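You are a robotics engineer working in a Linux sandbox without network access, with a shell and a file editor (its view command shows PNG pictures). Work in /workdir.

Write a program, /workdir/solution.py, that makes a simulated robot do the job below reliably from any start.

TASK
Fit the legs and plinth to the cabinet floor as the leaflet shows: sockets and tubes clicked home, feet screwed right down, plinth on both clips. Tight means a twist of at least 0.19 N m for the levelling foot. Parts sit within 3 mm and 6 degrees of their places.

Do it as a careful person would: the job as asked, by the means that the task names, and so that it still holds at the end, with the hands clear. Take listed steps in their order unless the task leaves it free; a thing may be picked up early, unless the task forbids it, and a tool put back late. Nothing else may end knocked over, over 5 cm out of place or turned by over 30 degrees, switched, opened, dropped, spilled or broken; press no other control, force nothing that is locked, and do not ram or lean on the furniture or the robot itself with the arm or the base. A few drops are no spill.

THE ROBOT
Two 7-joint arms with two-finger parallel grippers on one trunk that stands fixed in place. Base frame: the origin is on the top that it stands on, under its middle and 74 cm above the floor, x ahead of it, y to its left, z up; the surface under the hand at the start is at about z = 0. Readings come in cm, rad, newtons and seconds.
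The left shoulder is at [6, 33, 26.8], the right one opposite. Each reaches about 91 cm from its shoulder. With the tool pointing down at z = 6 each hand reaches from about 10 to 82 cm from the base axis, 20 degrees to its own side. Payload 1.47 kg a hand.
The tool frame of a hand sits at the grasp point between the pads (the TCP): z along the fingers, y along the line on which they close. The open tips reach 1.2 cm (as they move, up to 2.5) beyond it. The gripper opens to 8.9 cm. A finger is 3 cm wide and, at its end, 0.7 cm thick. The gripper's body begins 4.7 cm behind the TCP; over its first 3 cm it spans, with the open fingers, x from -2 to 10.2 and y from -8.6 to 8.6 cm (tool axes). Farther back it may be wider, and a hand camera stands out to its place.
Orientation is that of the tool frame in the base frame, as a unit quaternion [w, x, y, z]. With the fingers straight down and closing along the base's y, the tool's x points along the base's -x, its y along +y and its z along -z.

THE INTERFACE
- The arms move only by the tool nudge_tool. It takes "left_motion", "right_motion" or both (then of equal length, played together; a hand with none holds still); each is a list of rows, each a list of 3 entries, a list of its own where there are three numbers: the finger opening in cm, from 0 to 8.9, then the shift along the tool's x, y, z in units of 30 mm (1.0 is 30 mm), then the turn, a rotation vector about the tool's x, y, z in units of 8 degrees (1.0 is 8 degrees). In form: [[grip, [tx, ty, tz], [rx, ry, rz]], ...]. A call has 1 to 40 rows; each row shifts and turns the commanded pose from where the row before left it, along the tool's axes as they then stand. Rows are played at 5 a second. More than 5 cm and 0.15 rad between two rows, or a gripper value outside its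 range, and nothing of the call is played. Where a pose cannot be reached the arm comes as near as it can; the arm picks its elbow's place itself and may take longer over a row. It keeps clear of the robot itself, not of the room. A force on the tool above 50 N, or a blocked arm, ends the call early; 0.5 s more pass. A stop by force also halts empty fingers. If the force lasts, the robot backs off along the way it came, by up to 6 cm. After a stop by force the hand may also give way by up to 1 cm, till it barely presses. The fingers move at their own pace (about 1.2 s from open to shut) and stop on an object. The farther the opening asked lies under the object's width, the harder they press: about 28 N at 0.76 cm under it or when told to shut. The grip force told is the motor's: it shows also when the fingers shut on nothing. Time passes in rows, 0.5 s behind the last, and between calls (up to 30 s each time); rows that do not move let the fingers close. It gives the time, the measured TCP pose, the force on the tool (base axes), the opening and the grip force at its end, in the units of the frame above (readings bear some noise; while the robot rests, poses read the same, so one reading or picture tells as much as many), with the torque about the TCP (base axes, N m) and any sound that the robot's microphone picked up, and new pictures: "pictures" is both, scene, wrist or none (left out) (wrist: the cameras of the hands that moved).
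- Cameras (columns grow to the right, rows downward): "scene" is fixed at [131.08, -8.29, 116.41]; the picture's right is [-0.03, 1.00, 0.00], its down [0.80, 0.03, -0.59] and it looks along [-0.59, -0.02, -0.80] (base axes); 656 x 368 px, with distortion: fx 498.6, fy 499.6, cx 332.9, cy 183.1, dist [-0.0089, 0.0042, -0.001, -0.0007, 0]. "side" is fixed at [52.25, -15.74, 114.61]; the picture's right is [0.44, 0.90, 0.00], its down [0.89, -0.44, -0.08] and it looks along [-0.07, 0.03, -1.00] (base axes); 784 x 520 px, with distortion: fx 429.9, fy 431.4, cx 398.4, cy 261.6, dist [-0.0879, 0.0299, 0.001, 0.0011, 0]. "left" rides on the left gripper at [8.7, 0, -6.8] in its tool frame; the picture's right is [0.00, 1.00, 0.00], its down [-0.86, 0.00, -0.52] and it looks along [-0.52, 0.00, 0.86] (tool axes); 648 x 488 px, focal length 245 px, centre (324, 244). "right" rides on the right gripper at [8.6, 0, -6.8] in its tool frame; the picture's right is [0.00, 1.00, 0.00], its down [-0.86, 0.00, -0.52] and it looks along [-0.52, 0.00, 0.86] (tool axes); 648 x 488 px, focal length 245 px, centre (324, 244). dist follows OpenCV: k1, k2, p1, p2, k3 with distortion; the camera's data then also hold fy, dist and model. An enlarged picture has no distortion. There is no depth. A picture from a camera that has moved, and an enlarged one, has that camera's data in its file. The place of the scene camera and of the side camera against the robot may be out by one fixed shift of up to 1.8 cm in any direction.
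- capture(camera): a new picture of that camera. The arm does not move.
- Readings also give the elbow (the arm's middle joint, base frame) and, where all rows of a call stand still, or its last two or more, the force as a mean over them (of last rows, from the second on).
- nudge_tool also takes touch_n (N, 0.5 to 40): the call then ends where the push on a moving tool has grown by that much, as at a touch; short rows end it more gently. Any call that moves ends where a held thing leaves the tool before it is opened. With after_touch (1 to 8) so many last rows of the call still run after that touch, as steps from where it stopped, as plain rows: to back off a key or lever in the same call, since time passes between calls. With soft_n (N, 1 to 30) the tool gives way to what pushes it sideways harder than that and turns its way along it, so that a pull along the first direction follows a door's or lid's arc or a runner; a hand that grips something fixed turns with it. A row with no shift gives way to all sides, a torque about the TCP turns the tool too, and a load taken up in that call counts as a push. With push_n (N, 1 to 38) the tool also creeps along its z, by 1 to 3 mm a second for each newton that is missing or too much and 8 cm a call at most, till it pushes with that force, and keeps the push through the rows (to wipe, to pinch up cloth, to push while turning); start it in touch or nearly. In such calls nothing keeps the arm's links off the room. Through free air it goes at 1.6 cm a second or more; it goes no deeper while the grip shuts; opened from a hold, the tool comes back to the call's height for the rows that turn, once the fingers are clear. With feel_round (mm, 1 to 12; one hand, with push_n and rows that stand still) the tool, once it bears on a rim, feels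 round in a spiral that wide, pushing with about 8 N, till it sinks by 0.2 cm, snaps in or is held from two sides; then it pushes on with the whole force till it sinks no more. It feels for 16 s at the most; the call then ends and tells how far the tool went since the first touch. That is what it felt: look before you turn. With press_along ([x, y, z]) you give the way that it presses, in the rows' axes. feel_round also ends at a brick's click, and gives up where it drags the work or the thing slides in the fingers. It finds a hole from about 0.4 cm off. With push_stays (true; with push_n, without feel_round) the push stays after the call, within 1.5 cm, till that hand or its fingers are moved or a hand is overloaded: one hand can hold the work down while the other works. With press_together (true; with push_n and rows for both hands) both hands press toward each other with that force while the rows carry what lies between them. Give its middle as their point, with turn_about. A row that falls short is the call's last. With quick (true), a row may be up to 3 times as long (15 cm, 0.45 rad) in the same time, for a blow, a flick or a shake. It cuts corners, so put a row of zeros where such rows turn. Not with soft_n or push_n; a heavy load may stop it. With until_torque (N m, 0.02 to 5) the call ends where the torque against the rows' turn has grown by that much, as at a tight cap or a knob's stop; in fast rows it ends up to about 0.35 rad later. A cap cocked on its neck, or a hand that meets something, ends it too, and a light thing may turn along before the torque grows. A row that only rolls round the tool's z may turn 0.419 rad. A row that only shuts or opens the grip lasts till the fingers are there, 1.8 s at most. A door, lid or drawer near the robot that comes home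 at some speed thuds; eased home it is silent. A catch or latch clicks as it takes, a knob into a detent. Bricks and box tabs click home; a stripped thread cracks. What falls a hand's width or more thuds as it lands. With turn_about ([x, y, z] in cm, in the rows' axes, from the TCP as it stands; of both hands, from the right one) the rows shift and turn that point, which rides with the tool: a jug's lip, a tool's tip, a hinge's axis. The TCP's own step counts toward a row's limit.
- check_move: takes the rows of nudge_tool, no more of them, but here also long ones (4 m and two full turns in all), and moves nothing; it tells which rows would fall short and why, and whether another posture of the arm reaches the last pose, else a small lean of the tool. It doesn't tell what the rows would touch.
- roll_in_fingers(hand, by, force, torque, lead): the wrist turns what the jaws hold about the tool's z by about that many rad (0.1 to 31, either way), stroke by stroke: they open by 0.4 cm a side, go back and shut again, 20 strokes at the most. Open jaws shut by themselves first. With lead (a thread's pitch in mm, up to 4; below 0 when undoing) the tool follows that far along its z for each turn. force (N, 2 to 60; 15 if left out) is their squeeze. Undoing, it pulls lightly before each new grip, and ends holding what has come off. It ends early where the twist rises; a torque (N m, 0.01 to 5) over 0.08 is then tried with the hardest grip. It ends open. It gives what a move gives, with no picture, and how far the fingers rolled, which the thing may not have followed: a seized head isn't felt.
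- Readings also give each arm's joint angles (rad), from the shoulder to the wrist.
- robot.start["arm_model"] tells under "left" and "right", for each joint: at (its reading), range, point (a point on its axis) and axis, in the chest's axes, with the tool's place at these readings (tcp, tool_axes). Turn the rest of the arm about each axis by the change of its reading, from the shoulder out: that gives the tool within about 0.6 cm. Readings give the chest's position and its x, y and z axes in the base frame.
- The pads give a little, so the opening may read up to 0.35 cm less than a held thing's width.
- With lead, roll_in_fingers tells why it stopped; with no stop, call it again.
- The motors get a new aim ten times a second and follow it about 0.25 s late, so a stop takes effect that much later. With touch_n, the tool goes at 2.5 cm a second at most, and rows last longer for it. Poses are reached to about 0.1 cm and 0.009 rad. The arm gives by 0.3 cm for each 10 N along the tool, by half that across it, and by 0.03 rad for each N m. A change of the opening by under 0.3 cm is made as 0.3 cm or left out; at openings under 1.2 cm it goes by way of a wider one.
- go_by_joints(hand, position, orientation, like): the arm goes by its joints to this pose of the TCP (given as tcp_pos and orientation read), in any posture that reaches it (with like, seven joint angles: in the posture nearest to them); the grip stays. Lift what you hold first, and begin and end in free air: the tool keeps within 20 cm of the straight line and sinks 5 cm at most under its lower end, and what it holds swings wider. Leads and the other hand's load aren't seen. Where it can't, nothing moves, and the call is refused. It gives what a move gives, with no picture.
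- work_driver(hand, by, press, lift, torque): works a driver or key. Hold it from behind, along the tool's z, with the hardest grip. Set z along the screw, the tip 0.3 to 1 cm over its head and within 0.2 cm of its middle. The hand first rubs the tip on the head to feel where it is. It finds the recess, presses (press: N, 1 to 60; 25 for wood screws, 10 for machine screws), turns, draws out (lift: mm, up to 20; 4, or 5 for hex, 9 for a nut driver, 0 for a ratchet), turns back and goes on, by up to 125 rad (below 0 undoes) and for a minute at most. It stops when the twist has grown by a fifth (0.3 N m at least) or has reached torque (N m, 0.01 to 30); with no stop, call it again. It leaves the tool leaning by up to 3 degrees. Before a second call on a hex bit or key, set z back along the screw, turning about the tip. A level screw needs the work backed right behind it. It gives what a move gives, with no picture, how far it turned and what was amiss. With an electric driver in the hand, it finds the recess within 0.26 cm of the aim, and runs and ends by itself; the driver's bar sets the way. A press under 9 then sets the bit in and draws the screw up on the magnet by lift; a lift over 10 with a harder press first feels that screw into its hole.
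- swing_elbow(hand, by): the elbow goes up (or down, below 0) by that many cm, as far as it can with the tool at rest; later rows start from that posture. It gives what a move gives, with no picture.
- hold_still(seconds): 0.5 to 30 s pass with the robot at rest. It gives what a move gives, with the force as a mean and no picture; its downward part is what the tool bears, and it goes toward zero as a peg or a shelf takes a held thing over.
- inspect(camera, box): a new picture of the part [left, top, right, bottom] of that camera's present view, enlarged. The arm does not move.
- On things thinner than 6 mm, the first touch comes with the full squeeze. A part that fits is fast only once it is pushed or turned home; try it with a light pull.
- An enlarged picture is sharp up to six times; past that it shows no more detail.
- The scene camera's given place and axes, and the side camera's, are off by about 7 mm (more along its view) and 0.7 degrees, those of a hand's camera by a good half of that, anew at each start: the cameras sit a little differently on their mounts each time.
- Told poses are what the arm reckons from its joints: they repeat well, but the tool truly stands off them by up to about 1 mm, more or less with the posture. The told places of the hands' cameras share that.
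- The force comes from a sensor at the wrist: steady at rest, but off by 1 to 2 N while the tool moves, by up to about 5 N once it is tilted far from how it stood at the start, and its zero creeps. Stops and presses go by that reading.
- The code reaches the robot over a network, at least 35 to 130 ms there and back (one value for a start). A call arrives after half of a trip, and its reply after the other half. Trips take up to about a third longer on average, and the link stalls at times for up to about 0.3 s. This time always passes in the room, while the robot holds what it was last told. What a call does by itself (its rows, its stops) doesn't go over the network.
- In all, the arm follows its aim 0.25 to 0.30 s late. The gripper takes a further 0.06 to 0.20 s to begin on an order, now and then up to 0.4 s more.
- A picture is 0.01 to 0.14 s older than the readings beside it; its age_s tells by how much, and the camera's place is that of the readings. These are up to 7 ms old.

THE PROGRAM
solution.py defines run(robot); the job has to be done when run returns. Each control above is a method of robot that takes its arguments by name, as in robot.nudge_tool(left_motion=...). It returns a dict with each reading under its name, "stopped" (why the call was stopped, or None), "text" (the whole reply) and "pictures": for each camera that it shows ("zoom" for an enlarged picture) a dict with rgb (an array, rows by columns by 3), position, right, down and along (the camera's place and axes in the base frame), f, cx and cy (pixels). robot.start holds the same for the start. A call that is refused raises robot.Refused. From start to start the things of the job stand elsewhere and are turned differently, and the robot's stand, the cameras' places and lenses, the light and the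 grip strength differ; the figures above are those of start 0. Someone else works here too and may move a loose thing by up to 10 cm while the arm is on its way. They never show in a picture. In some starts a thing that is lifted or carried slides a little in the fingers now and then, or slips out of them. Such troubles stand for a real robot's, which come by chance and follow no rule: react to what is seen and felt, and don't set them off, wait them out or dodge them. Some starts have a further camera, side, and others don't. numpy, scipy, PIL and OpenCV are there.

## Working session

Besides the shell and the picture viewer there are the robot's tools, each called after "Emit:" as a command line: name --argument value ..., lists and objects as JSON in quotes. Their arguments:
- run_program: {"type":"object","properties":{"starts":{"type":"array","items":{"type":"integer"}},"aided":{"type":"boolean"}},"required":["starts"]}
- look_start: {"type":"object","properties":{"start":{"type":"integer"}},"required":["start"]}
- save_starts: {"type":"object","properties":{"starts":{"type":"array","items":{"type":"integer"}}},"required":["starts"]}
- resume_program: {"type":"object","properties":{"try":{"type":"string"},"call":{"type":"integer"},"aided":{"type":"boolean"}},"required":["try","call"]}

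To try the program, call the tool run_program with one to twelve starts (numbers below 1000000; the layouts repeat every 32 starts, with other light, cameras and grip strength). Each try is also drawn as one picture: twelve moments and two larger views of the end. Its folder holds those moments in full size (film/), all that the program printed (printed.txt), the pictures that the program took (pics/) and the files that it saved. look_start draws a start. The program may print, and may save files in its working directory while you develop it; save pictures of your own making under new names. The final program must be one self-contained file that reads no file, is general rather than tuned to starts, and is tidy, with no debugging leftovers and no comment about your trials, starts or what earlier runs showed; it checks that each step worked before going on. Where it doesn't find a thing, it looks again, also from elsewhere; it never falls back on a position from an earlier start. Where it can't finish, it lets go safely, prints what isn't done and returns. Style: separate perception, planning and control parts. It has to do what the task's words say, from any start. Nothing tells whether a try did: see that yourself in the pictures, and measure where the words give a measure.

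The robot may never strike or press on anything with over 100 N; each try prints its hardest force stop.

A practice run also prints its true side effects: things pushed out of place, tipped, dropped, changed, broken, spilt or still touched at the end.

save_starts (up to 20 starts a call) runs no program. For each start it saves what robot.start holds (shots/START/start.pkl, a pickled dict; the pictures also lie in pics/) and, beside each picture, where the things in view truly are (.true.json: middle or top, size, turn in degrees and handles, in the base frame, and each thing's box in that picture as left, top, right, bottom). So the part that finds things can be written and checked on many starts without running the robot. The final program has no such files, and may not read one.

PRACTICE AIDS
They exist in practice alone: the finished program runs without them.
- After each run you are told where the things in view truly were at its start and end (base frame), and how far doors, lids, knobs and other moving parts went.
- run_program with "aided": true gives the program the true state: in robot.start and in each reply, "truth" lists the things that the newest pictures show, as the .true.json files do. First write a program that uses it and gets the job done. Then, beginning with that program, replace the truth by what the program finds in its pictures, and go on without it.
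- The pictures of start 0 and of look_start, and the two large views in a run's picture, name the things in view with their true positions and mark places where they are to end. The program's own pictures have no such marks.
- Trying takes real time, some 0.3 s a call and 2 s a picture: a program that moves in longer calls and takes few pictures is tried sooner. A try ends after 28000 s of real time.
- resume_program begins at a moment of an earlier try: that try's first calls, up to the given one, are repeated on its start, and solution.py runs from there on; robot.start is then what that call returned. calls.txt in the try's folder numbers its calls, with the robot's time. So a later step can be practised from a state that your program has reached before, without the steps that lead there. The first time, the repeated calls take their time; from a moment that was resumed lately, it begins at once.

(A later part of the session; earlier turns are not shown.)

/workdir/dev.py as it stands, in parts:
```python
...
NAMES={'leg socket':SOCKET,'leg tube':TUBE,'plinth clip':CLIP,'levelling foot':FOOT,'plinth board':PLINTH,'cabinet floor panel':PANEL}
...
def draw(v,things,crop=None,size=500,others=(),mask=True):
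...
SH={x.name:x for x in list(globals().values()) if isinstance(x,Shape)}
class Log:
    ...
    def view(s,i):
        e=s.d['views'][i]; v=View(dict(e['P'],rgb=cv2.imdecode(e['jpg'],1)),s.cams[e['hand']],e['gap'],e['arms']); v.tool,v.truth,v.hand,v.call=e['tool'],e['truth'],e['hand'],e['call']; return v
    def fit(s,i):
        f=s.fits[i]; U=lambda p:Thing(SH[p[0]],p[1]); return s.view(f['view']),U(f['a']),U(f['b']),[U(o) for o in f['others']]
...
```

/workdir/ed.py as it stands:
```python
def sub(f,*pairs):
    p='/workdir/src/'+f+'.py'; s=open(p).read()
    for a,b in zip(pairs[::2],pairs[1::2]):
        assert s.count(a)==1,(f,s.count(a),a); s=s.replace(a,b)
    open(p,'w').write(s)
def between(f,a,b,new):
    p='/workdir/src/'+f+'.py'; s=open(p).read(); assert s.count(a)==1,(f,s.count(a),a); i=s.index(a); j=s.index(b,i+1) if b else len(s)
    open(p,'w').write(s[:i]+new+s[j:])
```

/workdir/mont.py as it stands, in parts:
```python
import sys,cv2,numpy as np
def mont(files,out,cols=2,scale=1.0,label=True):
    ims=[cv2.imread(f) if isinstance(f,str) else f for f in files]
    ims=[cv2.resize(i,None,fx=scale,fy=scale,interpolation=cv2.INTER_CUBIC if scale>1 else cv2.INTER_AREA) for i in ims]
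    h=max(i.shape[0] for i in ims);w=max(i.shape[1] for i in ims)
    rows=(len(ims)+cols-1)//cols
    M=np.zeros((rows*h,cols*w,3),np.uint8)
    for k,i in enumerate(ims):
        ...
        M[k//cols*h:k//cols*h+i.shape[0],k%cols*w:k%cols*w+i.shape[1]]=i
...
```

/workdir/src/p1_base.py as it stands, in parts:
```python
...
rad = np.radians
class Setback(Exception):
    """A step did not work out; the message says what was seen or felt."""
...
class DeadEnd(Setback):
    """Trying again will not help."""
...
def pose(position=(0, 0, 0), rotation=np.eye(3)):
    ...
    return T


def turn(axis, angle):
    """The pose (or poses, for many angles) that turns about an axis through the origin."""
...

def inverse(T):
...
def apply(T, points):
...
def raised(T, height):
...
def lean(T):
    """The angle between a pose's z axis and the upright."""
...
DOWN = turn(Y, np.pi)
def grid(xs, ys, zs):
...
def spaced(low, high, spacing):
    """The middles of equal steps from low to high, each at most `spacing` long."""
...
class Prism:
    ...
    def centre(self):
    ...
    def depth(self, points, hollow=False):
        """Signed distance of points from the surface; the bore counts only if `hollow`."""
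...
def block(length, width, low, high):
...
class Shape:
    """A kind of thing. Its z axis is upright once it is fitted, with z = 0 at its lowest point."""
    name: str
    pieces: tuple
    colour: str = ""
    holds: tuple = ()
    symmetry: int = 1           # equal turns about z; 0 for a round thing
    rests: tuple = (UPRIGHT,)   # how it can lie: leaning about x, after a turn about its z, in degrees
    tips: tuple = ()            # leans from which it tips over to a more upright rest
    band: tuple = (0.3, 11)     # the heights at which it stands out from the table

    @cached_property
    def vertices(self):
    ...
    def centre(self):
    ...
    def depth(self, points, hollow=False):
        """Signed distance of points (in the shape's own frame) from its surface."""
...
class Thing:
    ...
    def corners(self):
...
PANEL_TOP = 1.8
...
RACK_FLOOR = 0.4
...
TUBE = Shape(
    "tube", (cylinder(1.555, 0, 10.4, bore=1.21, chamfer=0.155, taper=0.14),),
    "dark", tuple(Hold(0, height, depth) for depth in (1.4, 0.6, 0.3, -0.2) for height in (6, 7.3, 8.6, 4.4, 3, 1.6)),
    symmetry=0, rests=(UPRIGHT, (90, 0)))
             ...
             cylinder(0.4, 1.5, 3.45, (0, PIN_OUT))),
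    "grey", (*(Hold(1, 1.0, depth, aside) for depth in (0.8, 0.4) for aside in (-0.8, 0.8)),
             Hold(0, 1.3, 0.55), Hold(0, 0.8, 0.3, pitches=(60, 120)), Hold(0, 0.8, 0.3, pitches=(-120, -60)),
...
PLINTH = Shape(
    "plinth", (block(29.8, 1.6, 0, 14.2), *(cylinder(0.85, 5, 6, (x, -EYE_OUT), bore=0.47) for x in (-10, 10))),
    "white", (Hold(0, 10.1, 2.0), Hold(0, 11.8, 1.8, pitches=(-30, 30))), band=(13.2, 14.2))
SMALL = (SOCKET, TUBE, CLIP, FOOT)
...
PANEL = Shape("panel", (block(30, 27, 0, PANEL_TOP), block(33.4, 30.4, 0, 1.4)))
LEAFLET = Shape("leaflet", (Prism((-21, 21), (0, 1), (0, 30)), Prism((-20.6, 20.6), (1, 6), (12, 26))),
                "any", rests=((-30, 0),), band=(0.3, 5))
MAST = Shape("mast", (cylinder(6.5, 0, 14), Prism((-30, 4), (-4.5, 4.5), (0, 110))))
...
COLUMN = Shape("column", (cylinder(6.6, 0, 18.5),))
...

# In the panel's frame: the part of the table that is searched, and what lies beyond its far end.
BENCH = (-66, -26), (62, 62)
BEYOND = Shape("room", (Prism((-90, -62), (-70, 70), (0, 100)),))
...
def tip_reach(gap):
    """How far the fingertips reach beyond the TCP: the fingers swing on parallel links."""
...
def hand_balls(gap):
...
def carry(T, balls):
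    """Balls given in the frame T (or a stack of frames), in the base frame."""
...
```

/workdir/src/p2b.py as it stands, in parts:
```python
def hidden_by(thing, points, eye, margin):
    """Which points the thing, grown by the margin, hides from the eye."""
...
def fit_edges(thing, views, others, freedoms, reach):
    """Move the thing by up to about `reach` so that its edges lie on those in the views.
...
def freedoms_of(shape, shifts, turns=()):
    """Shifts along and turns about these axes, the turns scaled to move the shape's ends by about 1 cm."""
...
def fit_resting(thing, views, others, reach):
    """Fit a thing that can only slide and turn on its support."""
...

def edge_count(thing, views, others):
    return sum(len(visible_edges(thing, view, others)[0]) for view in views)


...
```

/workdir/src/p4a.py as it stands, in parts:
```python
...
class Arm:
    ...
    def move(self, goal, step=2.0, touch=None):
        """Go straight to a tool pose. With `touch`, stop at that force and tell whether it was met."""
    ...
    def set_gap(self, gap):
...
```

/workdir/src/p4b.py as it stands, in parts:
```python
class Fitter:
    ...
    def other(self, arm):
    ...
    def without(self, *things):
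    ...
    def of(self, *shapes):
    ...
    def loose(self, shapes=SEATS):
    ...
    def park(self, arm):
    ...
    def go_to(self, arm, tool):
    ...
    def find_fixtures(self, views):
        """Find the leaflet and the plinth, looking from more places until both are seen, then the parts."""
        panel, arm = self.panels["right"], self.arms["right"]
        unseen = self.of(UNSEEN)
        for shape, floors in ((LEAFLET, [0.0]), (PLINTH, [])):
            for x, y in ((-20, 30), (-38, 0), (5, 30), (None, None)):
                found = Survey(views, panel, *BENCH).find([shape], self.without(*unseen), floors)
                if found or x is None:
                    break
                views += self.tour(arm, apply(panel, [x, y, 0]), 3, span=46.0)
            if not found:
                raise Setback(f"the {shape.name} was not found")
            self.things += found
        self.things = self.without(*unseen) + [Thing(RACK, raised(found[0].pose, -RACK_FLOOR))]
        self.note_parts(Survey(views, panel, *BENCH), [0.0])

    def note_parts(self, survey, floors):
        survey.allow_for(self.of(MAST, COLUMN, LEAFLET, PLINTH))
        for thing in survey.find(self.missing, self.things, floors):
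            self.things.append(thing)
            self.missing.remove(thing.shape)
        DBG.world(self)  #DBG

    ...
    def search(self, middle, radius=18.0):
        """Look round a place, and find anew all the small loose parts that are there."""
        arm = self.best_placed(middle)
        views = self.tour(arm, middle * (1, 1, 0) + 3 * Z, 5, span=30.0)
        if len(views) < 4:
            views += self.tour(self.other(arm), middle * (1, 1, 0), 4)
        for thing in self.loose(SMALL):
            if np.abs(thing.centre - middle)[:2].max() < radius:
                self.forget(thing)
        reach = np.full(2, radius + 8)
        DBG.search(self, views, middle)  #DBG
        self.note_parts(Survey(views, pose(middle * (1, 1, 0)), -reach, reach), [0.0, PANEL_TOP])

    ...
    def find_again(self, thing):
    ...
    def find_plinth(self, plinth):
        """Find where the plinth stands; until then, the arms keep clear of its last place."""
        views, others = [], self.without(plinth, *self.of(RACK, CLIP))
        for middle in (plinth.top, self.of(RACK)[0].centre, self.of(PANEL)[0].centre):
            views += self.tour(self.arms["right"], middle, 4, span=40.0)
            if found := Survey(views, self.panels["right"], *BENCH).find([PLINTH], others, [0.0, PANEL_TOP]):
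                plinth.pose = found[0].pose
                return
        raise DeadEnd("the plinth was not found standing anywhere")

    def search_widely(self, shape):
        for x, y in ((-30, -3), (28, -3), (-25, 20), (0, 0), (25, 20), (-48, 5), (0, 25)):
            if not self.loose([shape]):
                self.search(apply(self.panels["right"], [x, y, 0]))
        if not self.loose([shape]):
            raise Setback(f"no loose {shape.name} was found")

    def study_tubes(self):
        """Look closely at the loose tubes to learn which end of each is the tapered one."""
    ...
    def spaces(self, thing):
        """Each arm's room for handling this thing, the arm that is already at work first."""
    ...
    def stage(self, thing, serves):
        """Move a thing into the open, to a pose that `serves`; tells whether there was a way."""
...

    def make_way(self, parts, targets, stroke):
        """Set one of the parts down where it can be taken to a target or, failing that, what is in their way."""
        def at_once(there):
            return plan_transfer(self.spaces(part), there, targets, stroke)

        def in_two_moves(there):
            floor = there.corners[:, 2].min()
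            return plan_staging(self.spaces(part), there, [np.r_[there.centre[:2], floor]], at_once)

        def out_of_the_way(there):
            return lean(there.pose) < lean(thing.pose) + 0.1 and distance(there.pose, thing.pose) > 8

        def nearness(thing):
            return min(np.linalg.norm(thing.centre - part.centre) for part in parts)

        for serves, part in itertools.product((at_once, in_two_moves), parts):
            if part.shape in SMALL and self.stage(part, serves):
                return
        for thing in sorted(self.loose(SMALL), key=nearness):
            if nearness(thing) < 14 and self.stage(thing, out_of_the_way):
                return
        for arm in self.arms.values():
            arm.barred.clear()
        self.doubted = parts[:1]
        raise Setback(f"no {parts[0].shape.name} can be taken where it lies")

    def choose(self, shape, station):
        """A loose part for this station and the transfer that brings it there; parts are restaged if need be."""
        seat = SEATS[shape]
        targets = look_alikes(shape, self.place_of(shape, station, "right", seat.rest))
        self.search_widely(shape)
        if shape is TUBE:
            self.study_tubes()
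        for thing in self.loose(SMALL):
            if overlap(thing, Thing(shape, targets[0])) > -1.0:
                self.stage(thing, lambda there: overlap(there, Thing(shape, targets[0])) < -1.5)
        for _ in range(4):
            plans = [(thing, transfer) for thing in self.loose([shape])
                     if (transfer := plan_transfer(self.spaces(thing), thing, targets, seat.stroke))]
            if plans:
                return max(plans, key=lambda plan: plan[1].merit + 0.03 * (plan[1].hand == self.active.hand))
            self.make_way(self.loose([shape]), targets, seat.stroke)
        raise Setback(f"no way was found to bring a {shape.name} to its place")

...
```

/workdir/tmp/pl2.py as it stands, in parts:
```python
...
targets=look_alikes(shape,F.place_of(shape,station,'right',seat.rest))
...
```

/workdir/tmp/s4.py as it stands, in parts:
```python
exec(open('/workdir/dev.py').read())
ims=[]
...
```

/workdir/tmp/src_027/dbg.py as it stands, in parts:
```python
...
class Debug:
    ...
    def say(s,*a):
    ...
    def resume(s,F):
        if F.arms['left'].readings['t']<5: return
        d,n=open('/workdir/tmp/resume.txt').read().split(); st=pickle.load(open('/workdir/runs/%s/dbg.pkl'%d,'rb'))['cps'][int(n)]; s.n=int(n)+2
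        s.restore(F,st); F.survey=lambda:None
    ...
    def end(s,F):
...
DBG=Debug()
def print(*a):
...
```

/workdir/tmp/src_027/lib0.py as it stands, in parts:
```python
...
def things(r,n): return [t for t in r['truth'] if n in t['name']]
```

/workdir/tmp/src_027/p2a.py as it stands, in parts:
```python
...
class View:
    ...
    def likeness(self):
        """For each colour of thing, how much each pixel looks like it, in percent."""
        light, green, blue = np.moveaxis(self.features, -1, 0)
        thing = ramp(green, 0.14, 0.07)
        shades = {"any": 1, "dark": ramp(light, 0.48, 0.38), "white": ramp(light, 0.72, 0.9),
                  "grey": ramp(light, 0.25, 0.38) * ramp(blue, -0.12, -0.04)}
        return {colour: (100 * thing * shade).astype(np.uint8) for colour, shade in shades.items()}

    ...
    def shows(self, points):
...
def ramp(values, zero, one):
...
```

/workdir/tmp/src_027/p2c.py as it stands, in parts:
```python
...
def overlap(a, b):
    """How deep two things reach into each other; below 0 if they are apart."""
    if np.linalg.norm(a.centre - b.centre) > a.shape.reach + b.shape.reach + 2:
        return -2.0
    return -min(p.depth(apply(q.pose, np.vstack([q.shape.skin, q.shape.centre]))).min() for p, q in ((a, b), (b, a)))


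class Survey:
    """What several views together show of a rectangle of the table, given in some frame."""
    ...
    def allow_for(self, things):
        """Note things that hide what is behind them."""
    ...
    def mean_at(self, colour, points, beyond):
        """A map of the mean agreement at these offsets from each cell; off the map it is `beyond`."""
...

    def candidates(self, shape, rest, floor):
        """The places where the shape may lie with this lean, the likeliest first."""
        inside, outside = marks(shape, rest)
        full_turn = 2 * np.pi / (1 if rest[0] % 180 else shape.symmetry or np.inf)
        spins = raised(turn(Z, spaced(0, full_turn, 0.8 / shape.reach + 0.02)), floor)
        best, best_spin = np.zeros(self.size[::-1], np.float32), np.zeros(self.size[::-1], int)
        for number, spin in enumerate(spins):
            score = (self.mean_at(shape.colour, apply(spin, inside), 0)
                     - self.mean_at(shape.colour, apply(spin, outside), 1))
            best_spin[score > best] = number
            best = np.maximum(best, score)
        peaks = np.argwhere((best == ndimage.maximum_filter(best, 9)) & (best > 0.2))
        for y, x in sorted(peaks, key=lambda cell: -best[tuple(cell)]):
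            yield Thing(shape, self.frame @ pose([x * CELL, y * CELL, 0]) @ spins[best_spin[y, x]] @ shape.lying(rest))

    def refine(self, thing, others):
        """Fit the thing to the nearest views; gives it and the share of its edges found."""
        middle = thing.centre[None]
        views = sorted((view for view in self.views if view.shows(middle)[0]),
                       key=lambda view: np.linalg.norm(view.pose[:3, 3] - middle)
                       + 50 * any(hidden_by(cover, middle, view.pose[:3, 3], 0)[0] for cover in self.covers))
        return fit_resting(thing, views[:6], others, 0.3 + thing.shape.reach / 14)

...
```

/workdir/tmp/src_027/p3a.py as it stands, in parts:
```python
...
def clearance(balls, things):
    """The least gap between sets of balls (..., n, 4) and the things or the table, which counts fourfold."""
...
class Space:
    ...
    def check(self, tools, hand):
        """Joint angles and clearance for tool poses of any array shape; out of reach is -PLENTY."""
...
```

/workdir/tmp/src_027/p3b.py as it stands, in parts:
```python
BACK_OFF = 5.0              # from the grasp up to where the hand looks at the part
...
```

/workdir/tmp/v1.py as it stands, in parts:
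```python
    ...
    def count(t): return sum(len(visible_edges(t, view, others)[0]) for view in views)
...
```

View /workdir/tmp/m.png

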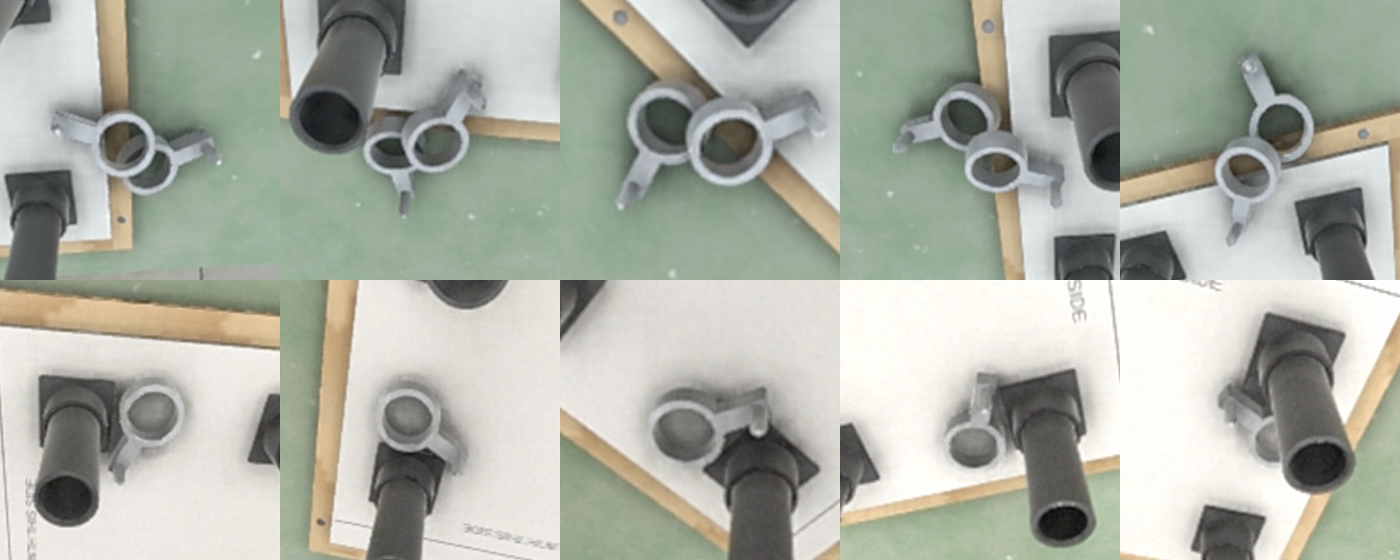

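```bash
cd /workdir && grep -n "colour" src/p2c.py src/p1_base.py | cut -c1-60 | head -0; python3 - <<'EOF'
from ed import *
sub('p1_base','colour: str = ""','colours: str = ""           # the shades that it may show, by name','"grey", (*(Hold','"grey dull", (*(Hold')
sub('p2a','''        return {colour: (100''','''        shades["dull"] = shades["grey"] * ramp(light / cv2.dilate(light, np.ones((45, 45))), 0.88, 0.8)
        return {colour: (100''')
sub('p2b','''def edge_count(''','''def fit_leaning(thing, views, others):
    """Fit a thing that may be propped up on something, at any slant."""
    tilts = pose(thing.centre) @ np.vstack([turn(X, rad([0, -20, 20])), turn(Y, rad([-20, 20]))]) @ pose(-thing.centre)
    freedoms = freedoms_of(thing.shape, (X, Y, Z), (X, Y, Z))
    fits = [fit_edges(Thing(thing.shape, guess), views, others, freedoms, 1.0) for guess in tilts @ thing.pose]
    return fit_edges(max(fits, key=lambda fit: fit[1])[0], views, others, freedoms, 0.5)


def edge_count(''')
sub('p2c','def candidates(self, shape, rest, floor):','def candidates(self, shape, colour, rest, floor):',
'''            score = (self.mean_at(shape.colour, apply(spin, inside), 0)
                     - self.mean_at(shape.colour, apply(spin, outside), 1))''','''            score = self.mean_at(colour, apply(spin, inside), 0) - self.mean_at(colour, apply(spin, outside), 1)''')
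between('p2c','    def refine(',None,'''    def refine(self, thing, others, leaning=False):
        """Fit the thing to the nearest views; gives it and the share of its edges found."""
        middle = thing.centre[None]
        views = sorted((view for view in self.views if view.shows(middle)[0]),
                       key=lambda view: np.linalg.norm(view.pose[:3, 3] - middle)
                       + 50 * any(hidden_by(cover, middle, view.pose[:3, 3], 0)[0] for cover in self.covers))[:6]
        flat = fit_resting(thing, views, others, 0.3 + thing.shape.reach / 14)
        propped = fit_leaning(flat[0], views, others) if leaning else flat
        return propped if propped[1] > flat[1] + 0.1 else flat

    def find(self, wanted, known, fallen=False):
        """As many of the wanted shapes (a list with repeats) as the views show among the known things.

        Things that have `fallen` may also lie on the panel, or lean on something.
        """
        def is_free(thing, things):
            return thing.corners[:, 2].min() > -0.4 and all(overlap(thing, other) < 0.5 for other in things)

        guesses, tall = [], [thing for thing in known if not (fallen and thing.shape is PANEL)]
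        for shape in dict.fromkeys(wanted):
            floors = {RACK_FLOOR if shape is PLINTH else 0.0, *[0.0, PANEL_TOP] * fallen}
            for way in itertools.product(shape.colours.split()[:1 + fallen], shape.rests, floors):
                free = (thing for thing in self.candidates(shape, *way) if is_free(thing, tall))
                guesses += itertools.islice(free, 6 + len(wanted))
        guesses += [Thing(PLINTH, thing.pose @ turn(Z, np.pi)) for thing in guesses if thing.shape is PLINTH]
        guesses, missing, found = [self.refine(thing, tall) for thing in guesses], list(wanted), []
        open_guesses = (thing for thing, share in sorted(guesses, key=lambda guess: -guess[1])
                        if share > 0.28 and thing.shape in missing and is_free(thing, tall + found))
        for thing in itertools.islice(open_guesses, 8 + 2 * len(wanted)):
            thing, share = self.refine(thing, known + found, fallen)
            print("   found", thing.shape.name, thing.centre.round(1), round(np.degrees(lean(thing.pose))), round(share, 2)) if 0.42 < share < 0.7 else 0  #DBG
            if share > 0.5 and is_free(thing, known + found):
                found.append(thing)
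                missing.remove(thing.shape)
        return found
''')
sub('p4b','for shape, floors in ((LEAFLET, [0.0]), (PLINTH, [])):','for shape in (LEAFLET, PLINTH):','self.without(*unseen), floors)','self.without(*unseen))',
'Survey(views, panel, *BENCH), [0.0])','Survey(views, panel, *BENCH))','def note_parts(self, survey, floors):','def note_parts(self, survey, fallen=False):',
'survey.find(self.missing, self.things, floors)','survey.find(self.missing, self.things, fallen)','-reach, reach), [0.0, PANEL_TOP])','-reach, reach), fallen=True)',
'find([PLINTH], others, [0.0, PANEL_TOP])','find([PLINTH], others, fallen=True)',
'survey.allow_for(self.of(MAST, COLUMN, LEAFLET, PLINTH))','survey.allow_for({*self.of(MAST, COLUMN, LEAFLET, PLINTH), *self.placed.values()})')
EOF
cat > tmp/s5.py <<'EOF'
exec(open('/workdir/dev.py').read())
from multiprocessing import Pool
cv2.setNumThreads(1)
def one(a):
    d,k=a; L=Log(d); n=L.d['notes'][k]; T={}
    for i in n['views']:
        for x in L.d['views'][i]['truth'] or []:
            if x['name'] in NAMES and NAMES[x['name']] in SMALL: T[tuple(np.round(x['centre'],1))]=x
    K=[Thing(SH[a],b) for a,b in n['things']]
    W=[(c,x) for c,x in T.items() if not any(t.shape is NAMES[x['name']] and np.linalg.norm(t.centre-c)<1 for t in K)]
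    S=Survey([L.view(i) for i in n['views']],pose(n['middle']*(1,1,0)),(-26,-26),(26,26))
    S.allow_for([t for t in K if t.shape in (MAST,COLUMN,LEAFLET,PLINTH) or t.shape in SMALL and t.pose[2,3]>.8 and lean(t.pose)<.1])
    t=time.time(); o=io.StringIO()
    with contextlib.redirect_stdout(o): F=S.find([SH[m] for m in n['missing']],K,True)
    msg=[]
    for f in F:
        m=[(np.linalg.norm(f.centre-c),x) for c,x in W if NAMES[x['name']] is f.shape]; e,x=min(m,key=lambda z:z[0]) if m else (99,None)
        l=np.degrees(lean(f.pose))
        if e>1.5: msg.append('FALSE %s %s %d'%(f.shape.name,f.centre.round(),l))
        elif e>.4 or min(abs(l-x['tilt']),abs(180-l-x['tilt']) if f.shape is TUBE else 99)>3 or x['tilt'] not in(0,90): msg.append('%s err %.1f tilt %d/%d'%(f.shape.name,e,l,x['tilt']))
    for c,x in W:
        if np.abs(np.subtract(c,n['middle']))[:2].max()<18 and c[2]>0 and not any(np.linalg.norm(f.centre-c)<1.5 for f in F): msg.append('MISS %s %s %d'%(x['name'],np.round(c).tolist(),x['tilt']))
    fl=[l.split()[1][:2]+l.split()[-1] for l in o.getvalue().splitlines()]
    return '%s:%d %.0fs %s %s'%(d[9:],k,time.time()-t,'; '.join(msg),' '.join(fl)) if msg or fl else ''
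jobs=[]
for d in sorted(glob.glob('/workdir/runs/%s/dbg.pkl'%sys.argv[1])):
    d=d.split('/')[-2]; N=Log(d).d['notes']; jobs+=[(d,k) for k,n in enumerate(N[:int(sys.argv[2])]) if n['views']]
with Pool(2) as p: print('\n'.join(filter(None,p.map(one,jobs,1))),len(jobs))
EOF
OMP_NUM_THREADS=1 timeout 570 python3 tmp/s5.py '027_*' 9
```

```text
0:0 24s MISS plinth clip [32.0, 12.0, 2.0] 0 
11:2 14s FALSE clip [24. 34.  2.] 0; MISS plinth clip [38.0, 14.0, 3.0] 13 
11:3 16s MISS plinth clip [38.0, 14.0, 3.0] 13 
11:4 24s clip err 0.1 tilt 11/12; MISS plinth clip [39.0, 9.0, 4.0] 15 cl0.61 cl0.64 cl0.6 cl0.47 cl0.54
11:5 29s foot err 0.0 tilt 68/68 cl0.42 cl0.54 cl0.51
11:6 24s clip err 0.1 tilt 11/12; MISS plinth clip [39.0, 9.0, 4.0] 15 cl0.56 cl0.49 cl0.51 cl0.43 cl0.58
11:7 27s foot err 0.1 tilt 68/68 cl0.42 cl0.43
11:8 20s FALSE clip [40. 11.  3.] 164; clip err 0.1 tilt 10/12; MISS plinth clip [39.0, 9.0, 4.0] 15 cl0.69
13:3 3s foot err 0.1 tilt 180/180 
13:4 3s foot err 0.1 tilt 68/68 
14:0 17s socket err 0.1 tilt 100/101 so0.7
14:3 5s foot err 0.1 tilt 68/68 
15:1 18s socket err 0.1 tilt 100/101; MISS plinth clip [38.0, 22.0, 2.0] 0 
15:2 0s MISS leg tube [61.0, -5.0, 8.0] 0 
16:4 15s  cl0.69
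16:5 19s  cl0.52
16:7 23s  cl0.42 cl0.66
16:8 23s  cl0.68
6:0 21s MISS plinth clip [37.0, 19.0, 2.0] 0 so0.66
6:1 17s FALSE clip [23. 25.  2.] 0; MISS plinth clip [37.0, 19.0, 2.0] 0 
6:2 15s MISS plinth clip [15.0, 22.0, 2.0] 0  54
```

```bash
cd /workdir && cat > tmp/s4.py <<'EOF'
exec(open('/workdir/dev.py').read())
ims=[]
for d,k,c in eval(sys.argv[1]):
    L=Log(d); n=L.d['notes'][k]; print(d,k,n['middle'].round(),n['missing'].count('clip'),[Thing(SH[a],b).centre.round().tolist() for a,b in n['things'] if a=='clip'])
    for i in (n['views']*2)[:5]:
        v=L.view(i); ims.append(draw(v,[],Thing(Shape('x',(block(16,16,0,1),)),pose(c)),240))
mont(ims,'/workdir/tmp/m.png',5,1)
EOF
python3 tmp/s4.py "[('027_start0',0,(32,12,2)),('027_start6',1,(23,25,2)),('027_start6',1,(37,19,2)),('027_start11',2,(24,34,2))]"
```

```text
027_start0 0 [23. 14.  7.] 2 []
027_start6 1 [23.  5.  5.] 1 [[23.0, 25.0, 2.0]]
027_start6 1 [23.  5.  5.] 1 [[23.0, 25.0, 2.0]]
027_start11 2 [38. 14. 12.] 1 [[24.0, 34.0, 2.0]]
```

View /workdir/tmp/m.png

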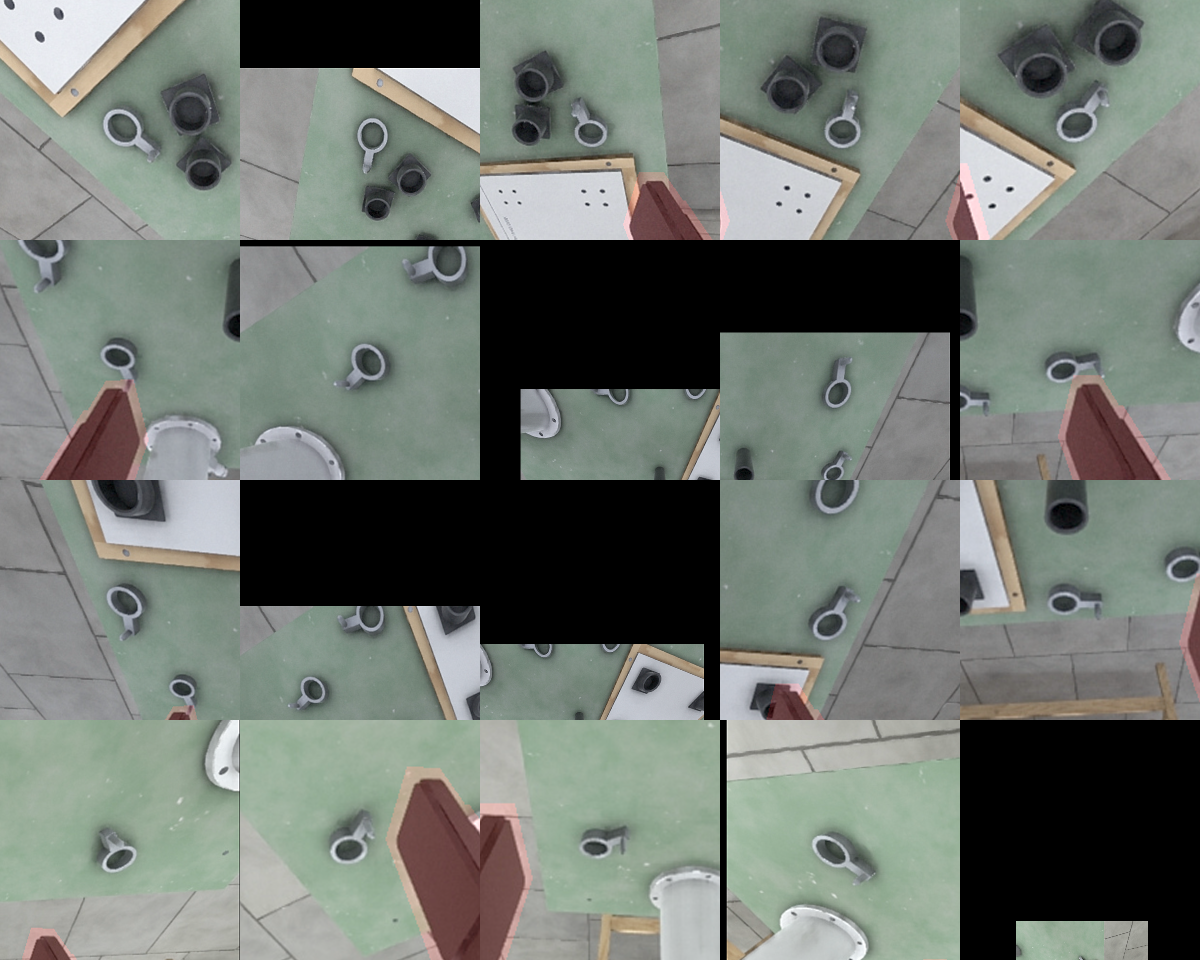

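```bash
cd /workdir && python3 - <<'EOF'
from ed import *
sub('p2c','''    return -min(p.depth(apply(q.pose, np.vstack([q.shape.skin, q.shape.centre]))).min() for p, q in ((a, b), (b, a)))''',
'''    return -min(p.depth(apply(q.pose, np.vstack([q.shape.skin, *(piece.centre for piece in q.shape.pieces)]))).min()
                for p, q in ((a, b), (b, a)))''')
EOF
sed -i "s/ or x\['tilt'\] not in(0,90)/ or x['tilt'] not in(0,90,68,180,101)/" tmp/s5.py; OMP_NUM_THREADS=1 timeout 570 python3 tmp/s5.py '027_*' 9
```

```text
11:2 14s clip err 0.1 tilt 12/13 
11:3 18s clip err 0.1 tilt 12/13 
11:4 27s clip err 0.1 tilt 11/12; MISS plinth clip [39.0, 9.0, 4.0] 15 cl0.68 cl0.61 cl0.64 cl0.46 cl0.6 cl0.47
11:5 29s  cl0.42 cl0.54 cl0.51
11:6 26s clip err 0.1 tilt 11/12; MISS plinth clip [39.0, 9.0, 4.0] 15 cl0.69 cl0.43 cl0.5 cl0.56 cl0.49 cl0.49 cl0.43 cl0.58
11:7 25s  cl0.42 cl0.43
11:8 22s FALSE clip [40. 11.  3.] 164; clip err 0.1 tilt 10/12; MISS plinth clip [39.0, 9.0, 4.0] 15 cl0.69
14:0 17s  so0.7
15:2 0s MISS leg tube [61.0, -5.0, 8.0] 0 
16:4 15s  cl0.69
16:5 20s  cl0.52
16:7 23s  cl0.42 cl0.66
16:8 21s  cl0.68
6:0 25s MISS plinth clip [37.0, 19.0, 2.0] 0 so0.66 cl0.56
6:2 15s  cl0.7 54
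```

```bash
cd /workdir && python3 - <<'EOF'
from ed import *
s=open('/workdir/src/p3b.py').read()
s+='''

def plan_shove(space, panel, thing, length=6.0):
    """The tool poses before and after a push with shut fingers that brings a thing into the open; or None."""
    def shifted(way, by):
        return Thing(thing.shape, pose(by * way[:3, 0]) @ thing.pose)

    def openness(way):
        skin = apply(shifted(way, length).pose, thing.shape.skin)
        to_edge = apply(inverse(panel), skin)[:, 1] - TABLE_EDGE - 4
        return np.minimum(np.min([to_edge] + [other.depth(skin) for other in space.things], axis=0), 4).mean()

    ways = turn(Z, np.arctan2(thing.pose[1, 2], thing.pose[0, 2]) + rad(np.arange(0, 360, 15)))
    hands = (turn(Z, rad([90, 270, 0, 180])) @ DOWN @ turn(Y, rad([0, 25, -25]))[:, None]).reshape(-1, 4, 4)
    for way in sorted(ways, key=openness, reverse=True)[:16]:
        if any(overlap(shifted(way, by), other) > 0.3 for by in spaced(1, length + 1, 2) for other in space.things):
            continue
        behind = thing.centre + way[:3, 0] * (((thing.corners - thing.centre) @ way[:3, 0]).min() - 2.2)
        tips = grid(behind[:1], behind[1:2], thing.corners[:, 2].min() + np.array([0.7, 1.2, 2.2]))
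        starts = (pose(tips)[:, None] @ way @ hands @ pose(-tip_reach(0) * Z)).reshape(-1, 4, 4)
        stroke = np.stack([raised(starts, BACK_OFF), starts, pose((length + 1) * way[:3, 0]) @ starts])
        room = np.vstack([space.check(stroke, hand_balls(0))[1], clearance(carry(stroke[:2], hand_balls(0)), [thing])])
        if len(good := np.flatnonzero(room.min(axis=0) > 0.25)):
            return tuple(stroke[1:, good[0]])
    return None
'''
open('/workdir/src/p3b.py','w').write(s)
sub('p1_base',"""# In the panel's frame: the part of the table that is searched, and what lies beyond its far end.
""","""# In the panel's frame: the table's front edge, the part of the table that is searched, and what lies beyond its end.
TABLE_EDGE = -20
""")
sub('p4b','''    def make_way(self''','''    def shove(self, thing):
        """Push a thing that the fingers cannot get round into the open; tells whether there was a way."""
        for hand, space in self.spaces(thing).items():
            if stroke := plan_shove(space, self.panels[hand], thing):
                arm = self.active = self.arms[hand]
                DBG.say("shove", thing.shape.name, thing.centre.round(1), (stroke[1] - stroke[0])[:2, 3].round(1))  #DBG
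                self.park(self.other(arm))
                arm.set_gap(0)
                self.go_to(arm, raised(stroke[0], BACK_OFF))
                self.doubted = [thing]
                if not arm.move(stroke[0], step=0.5, touch=5):
                    arm.move(stroke[1], step=0.3, touch=6)
                arm.move(raised(arm.tool, BACK_OFF))
                self.find_again(thing)
                return True
        return False

    def make_way(self''','''                return
        for arm in self.arms.values():
            arm.barred.clear()''','''                return
        if any(part.shape in SMALL and self.shove(part) for part in parts):
            return
        for arm in self.arms.values():
            arm.barred.clear()''',
'''        self.search_widely(shape)
        if shape is TUBE:
            self.study_tubes()
        for thing in self.loose(SMALL):
            if overlap(thing, Thing(shape, targets[0])) > -1.0:
                self.stage(thing, lambda there: overlap(there, Thing(shape, targets[0])) < -1.5)
        for _ in range(4):
''','''        self.clear_place(Thing(shape, targets[0]))
        for _ in range(4):
            self.search_widely(shape)
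            if shape is TUBE:
                self.study_tubes()
''','''    def choose(self''','''    def clear_place(self, fitted):
        """Move loose parts away from where this one is to be."""
        for thing in self.loose(SMALL):
            if thing in self.things and overlap(thing, fitted) > -1.0:
                if not self.stage(thing, lambda there: overlap(there, fitted) < -1.5):
                    self.shove(thing)

    def choose(self''',
'''        for x, y in ((-30, -3), (28, -3), (-25, 20), (0, 0), (25, 20), (-48, 5), (0, 25)):
            if not self.loose([shape]):
                self.search(apply(self.panels["right"], [x, y, 0]))
        if not self.loose([shape]):
            raise Setback(f"no loose {shape.name} was found")''','''        """Unless a loose part of this shape is known, search the whole table for one, twice if need be."""
        zones = (-30, -3), (28, -3), (0, 0), (-25, 20), (25, 20), (-48, 5), (0, 25), (48, -3), (-20, 42)
        for shift, zone in itertools.product(((0, 0), (4, -7)), zones):
            if not self.loose([shape]):
                self.search(apply(self.panels["right"], [*np.add(zone, shift), 0]))
        if not self.loose([shape]):
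            raise DeadEnd(f"no loose {shape.name} was found on the table")''')
EOF
S='s/(Hold(piece=\([0-9]\).*))/p\1/'; ./lg.sh 027_start19 'CHECKPOINT clip' 260 | sed "$S" | grep -v 'found\|mate\|meas' | head -22; ./lg.sh 027_start7 'CHECKPOINT tube' 200 | sed "$S" | grep 'CHECK\|SAB\|Try\|take\|REFU' | head -20; grep -c REFUSED runs/027_start7/dbg.txt; cat tmp/pl2.py
```

```text
282 t478 CHECKPOINT clip
282 t478 take clip [31.5 13. 1.7] right p1, '0.80 0.48') [0. 0.]
286 t482 pre #34 0.71 [-0.01 0.04 -0.] [0. 0. 0.3] true[0.1 -0.01 0.18] tilt 0
293 t492 held #35 0.61 [-0.27 -0.07 0.14] [-0. -0.6 0.] true[-0.23 -0.07 0.28] tilt 1
297 t497 enter 12.76 True
298 t506 > nudge_tool the right tool went since the first touch: [-0.05, 0.27, -7.83]
307 t519 CHECKPOINT clip
307 t519 take clip [12.4 23.5 1.7] left p0, '0.47 0.52') [38. 38.]
312 t529 > nudge_tool left hand out of reach, approached as far as the arm can: row 6 (row 6: the arm would meet the robot's body; short by 1.6 cm and 0.035 rad)
313 t530 > nudge_tool left hand out of reach, approached as far as the arm can: row 1 (row 1: the arm would meet the robot's body; short by 1.5 cm and 0.035 rad)
314 t531 > nudge_tool left hand out of reach, approached as far as the arm can: row 1 (row 1: the arm would meet the robot's body; short by 1.5 cm and 0.035 rad)
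314 t531 BARRED False [0.101, -0.546, 0.096, 3.002, 0.33, 1.278, 0.258] [0.223, -0.52, 0.0, 3.025, 0.309, 1.246, 0.302] 5.1
314 t531 Trying again: the left hand cannot get to its goal.
314 t531 take clip [12.4 23.5 1.7] left p0, '0.47 0.52') [38. 37.]
316 t537 > nudge_tool left hand out of reach, approached as far as the arm can: row 4 (row 4: the arm would meet the robot's body; short by 1.5 cm and 0.0 rad)
317 t538 > nudge_tool left hand out of reach, approached as far as the arm can: row 1 (row 1: the arm would meet the robot's body; short by 1.8 cm and 0.0 rad)
318 t539 > nudge_tool left hand out of reach, approached as far as the arm can: row 1 (row 1: the arm would meet the robot's body; short by 1.7 cm and 0.0 rad)
318 t539 BARRED False [0.176, -0.522, 0.023, 2.976, 0.298, 1.304, -2.85] [0.223, -0.52, 0.0, 3.025, 0.309, 1.246, -2.84] 5.1
318 t539 Trying again: the left hand cannot get to its goal.
318 t539 take clip [12.4 23.5 1.7] left p0, '0.64 1.00') [30. 30.]
322 t546 pre #40 0.79 [0.02 0.11 0.] [0. 0. -0.1] true[-0.04 -0.02 0.18] tilt 0
330 t556 held #41 0.73 [0. 0. 0.] [0. 0. 0.] true[-0.05 -0.16 0.2] tilt 0
153 t243 CHECKPOINT tube
170 t256 take tube [65.8 -14.9 5.2] right p0, '1.00 1.50') [0. 0.]
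179 t272 SABOTAGE tube [54.1 -5.8 12.7]
180 t274 Trying again: the tube has left the fingers.
200 t297 take tube [54.3 -5.7 7.] right p0, '1.00 1.50') [0. 0.]
224 t332 CHECKPOINT tube
224 t332 take tube [71.7 -7.1 1.5] left p0, '0.50 1.50') [36. 60.]
233 t348 SABOTAGE tube [61.2 -12.4 11.6]
234 t350 Trying again: the tube has left the fingers.
258 t384 take tube [74.9 -23.4 1.5] right p0, '1.00 1.50') [0. 0.]
272 t427 take tube [29.2 -18.2 1.5] left p0, '0.87 1.50') [45. 45.]
298 t471 CHECKPOINT tube
298 t471 take foot [61. -21. 2.4] right p0, '1.00 1.50') [0. 0.]
312 t524 Trying again: no tube can be taken where it lies.
332 t582 Trying again: no tube can be taken where it lies.
351 t635 Trying again: no tube can be taken where it lies.
370 t688 Trying again: no tube can be taken where it lies.
389 t743 Trying again: no tube can be taken where it lies.
408 t796 Trying again: no tube can be taken where it lies.
427 t850 Trying again: no tube can be taken where it lies.
0
exec(open('/workdir/dev.py').read())
d=sys.argv[1]; L=Log(d)
class R: start=st.start(int(d.split('start')[1])%32)
exec(open('src/dbg.py').read()); F=Fitter(R); P=builtins.print
DBG.restore(F,L.d['cps'][int(sys.argv[2])]); step=F.next_step(); shape,station=step; seat=SEATS[shape]
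targets=look_alikes(shape,F.place_of(shape,station,'right',seat.rest))
for t in F.loose([shape]):
    tr=plan_transfer(F.spaces(t),t,targets,seat.stroke)
    if not tr:
        sp=F.spaces(t); tr=plan_staging(sp,t,free_spots(F.panels['right'],F.without(t),t.centre),lambda there: plan_transfer(sp,there,targets,seat.stroke)); P('stage')
    P(t.centre, tr and (tr.hand,tr.dbg,np.degrees(tilt(t.pose@tr.grasp)),F.arms[tr.hand].kinematics.solve((t.pose@tr.grasp)[None])[0]))
```

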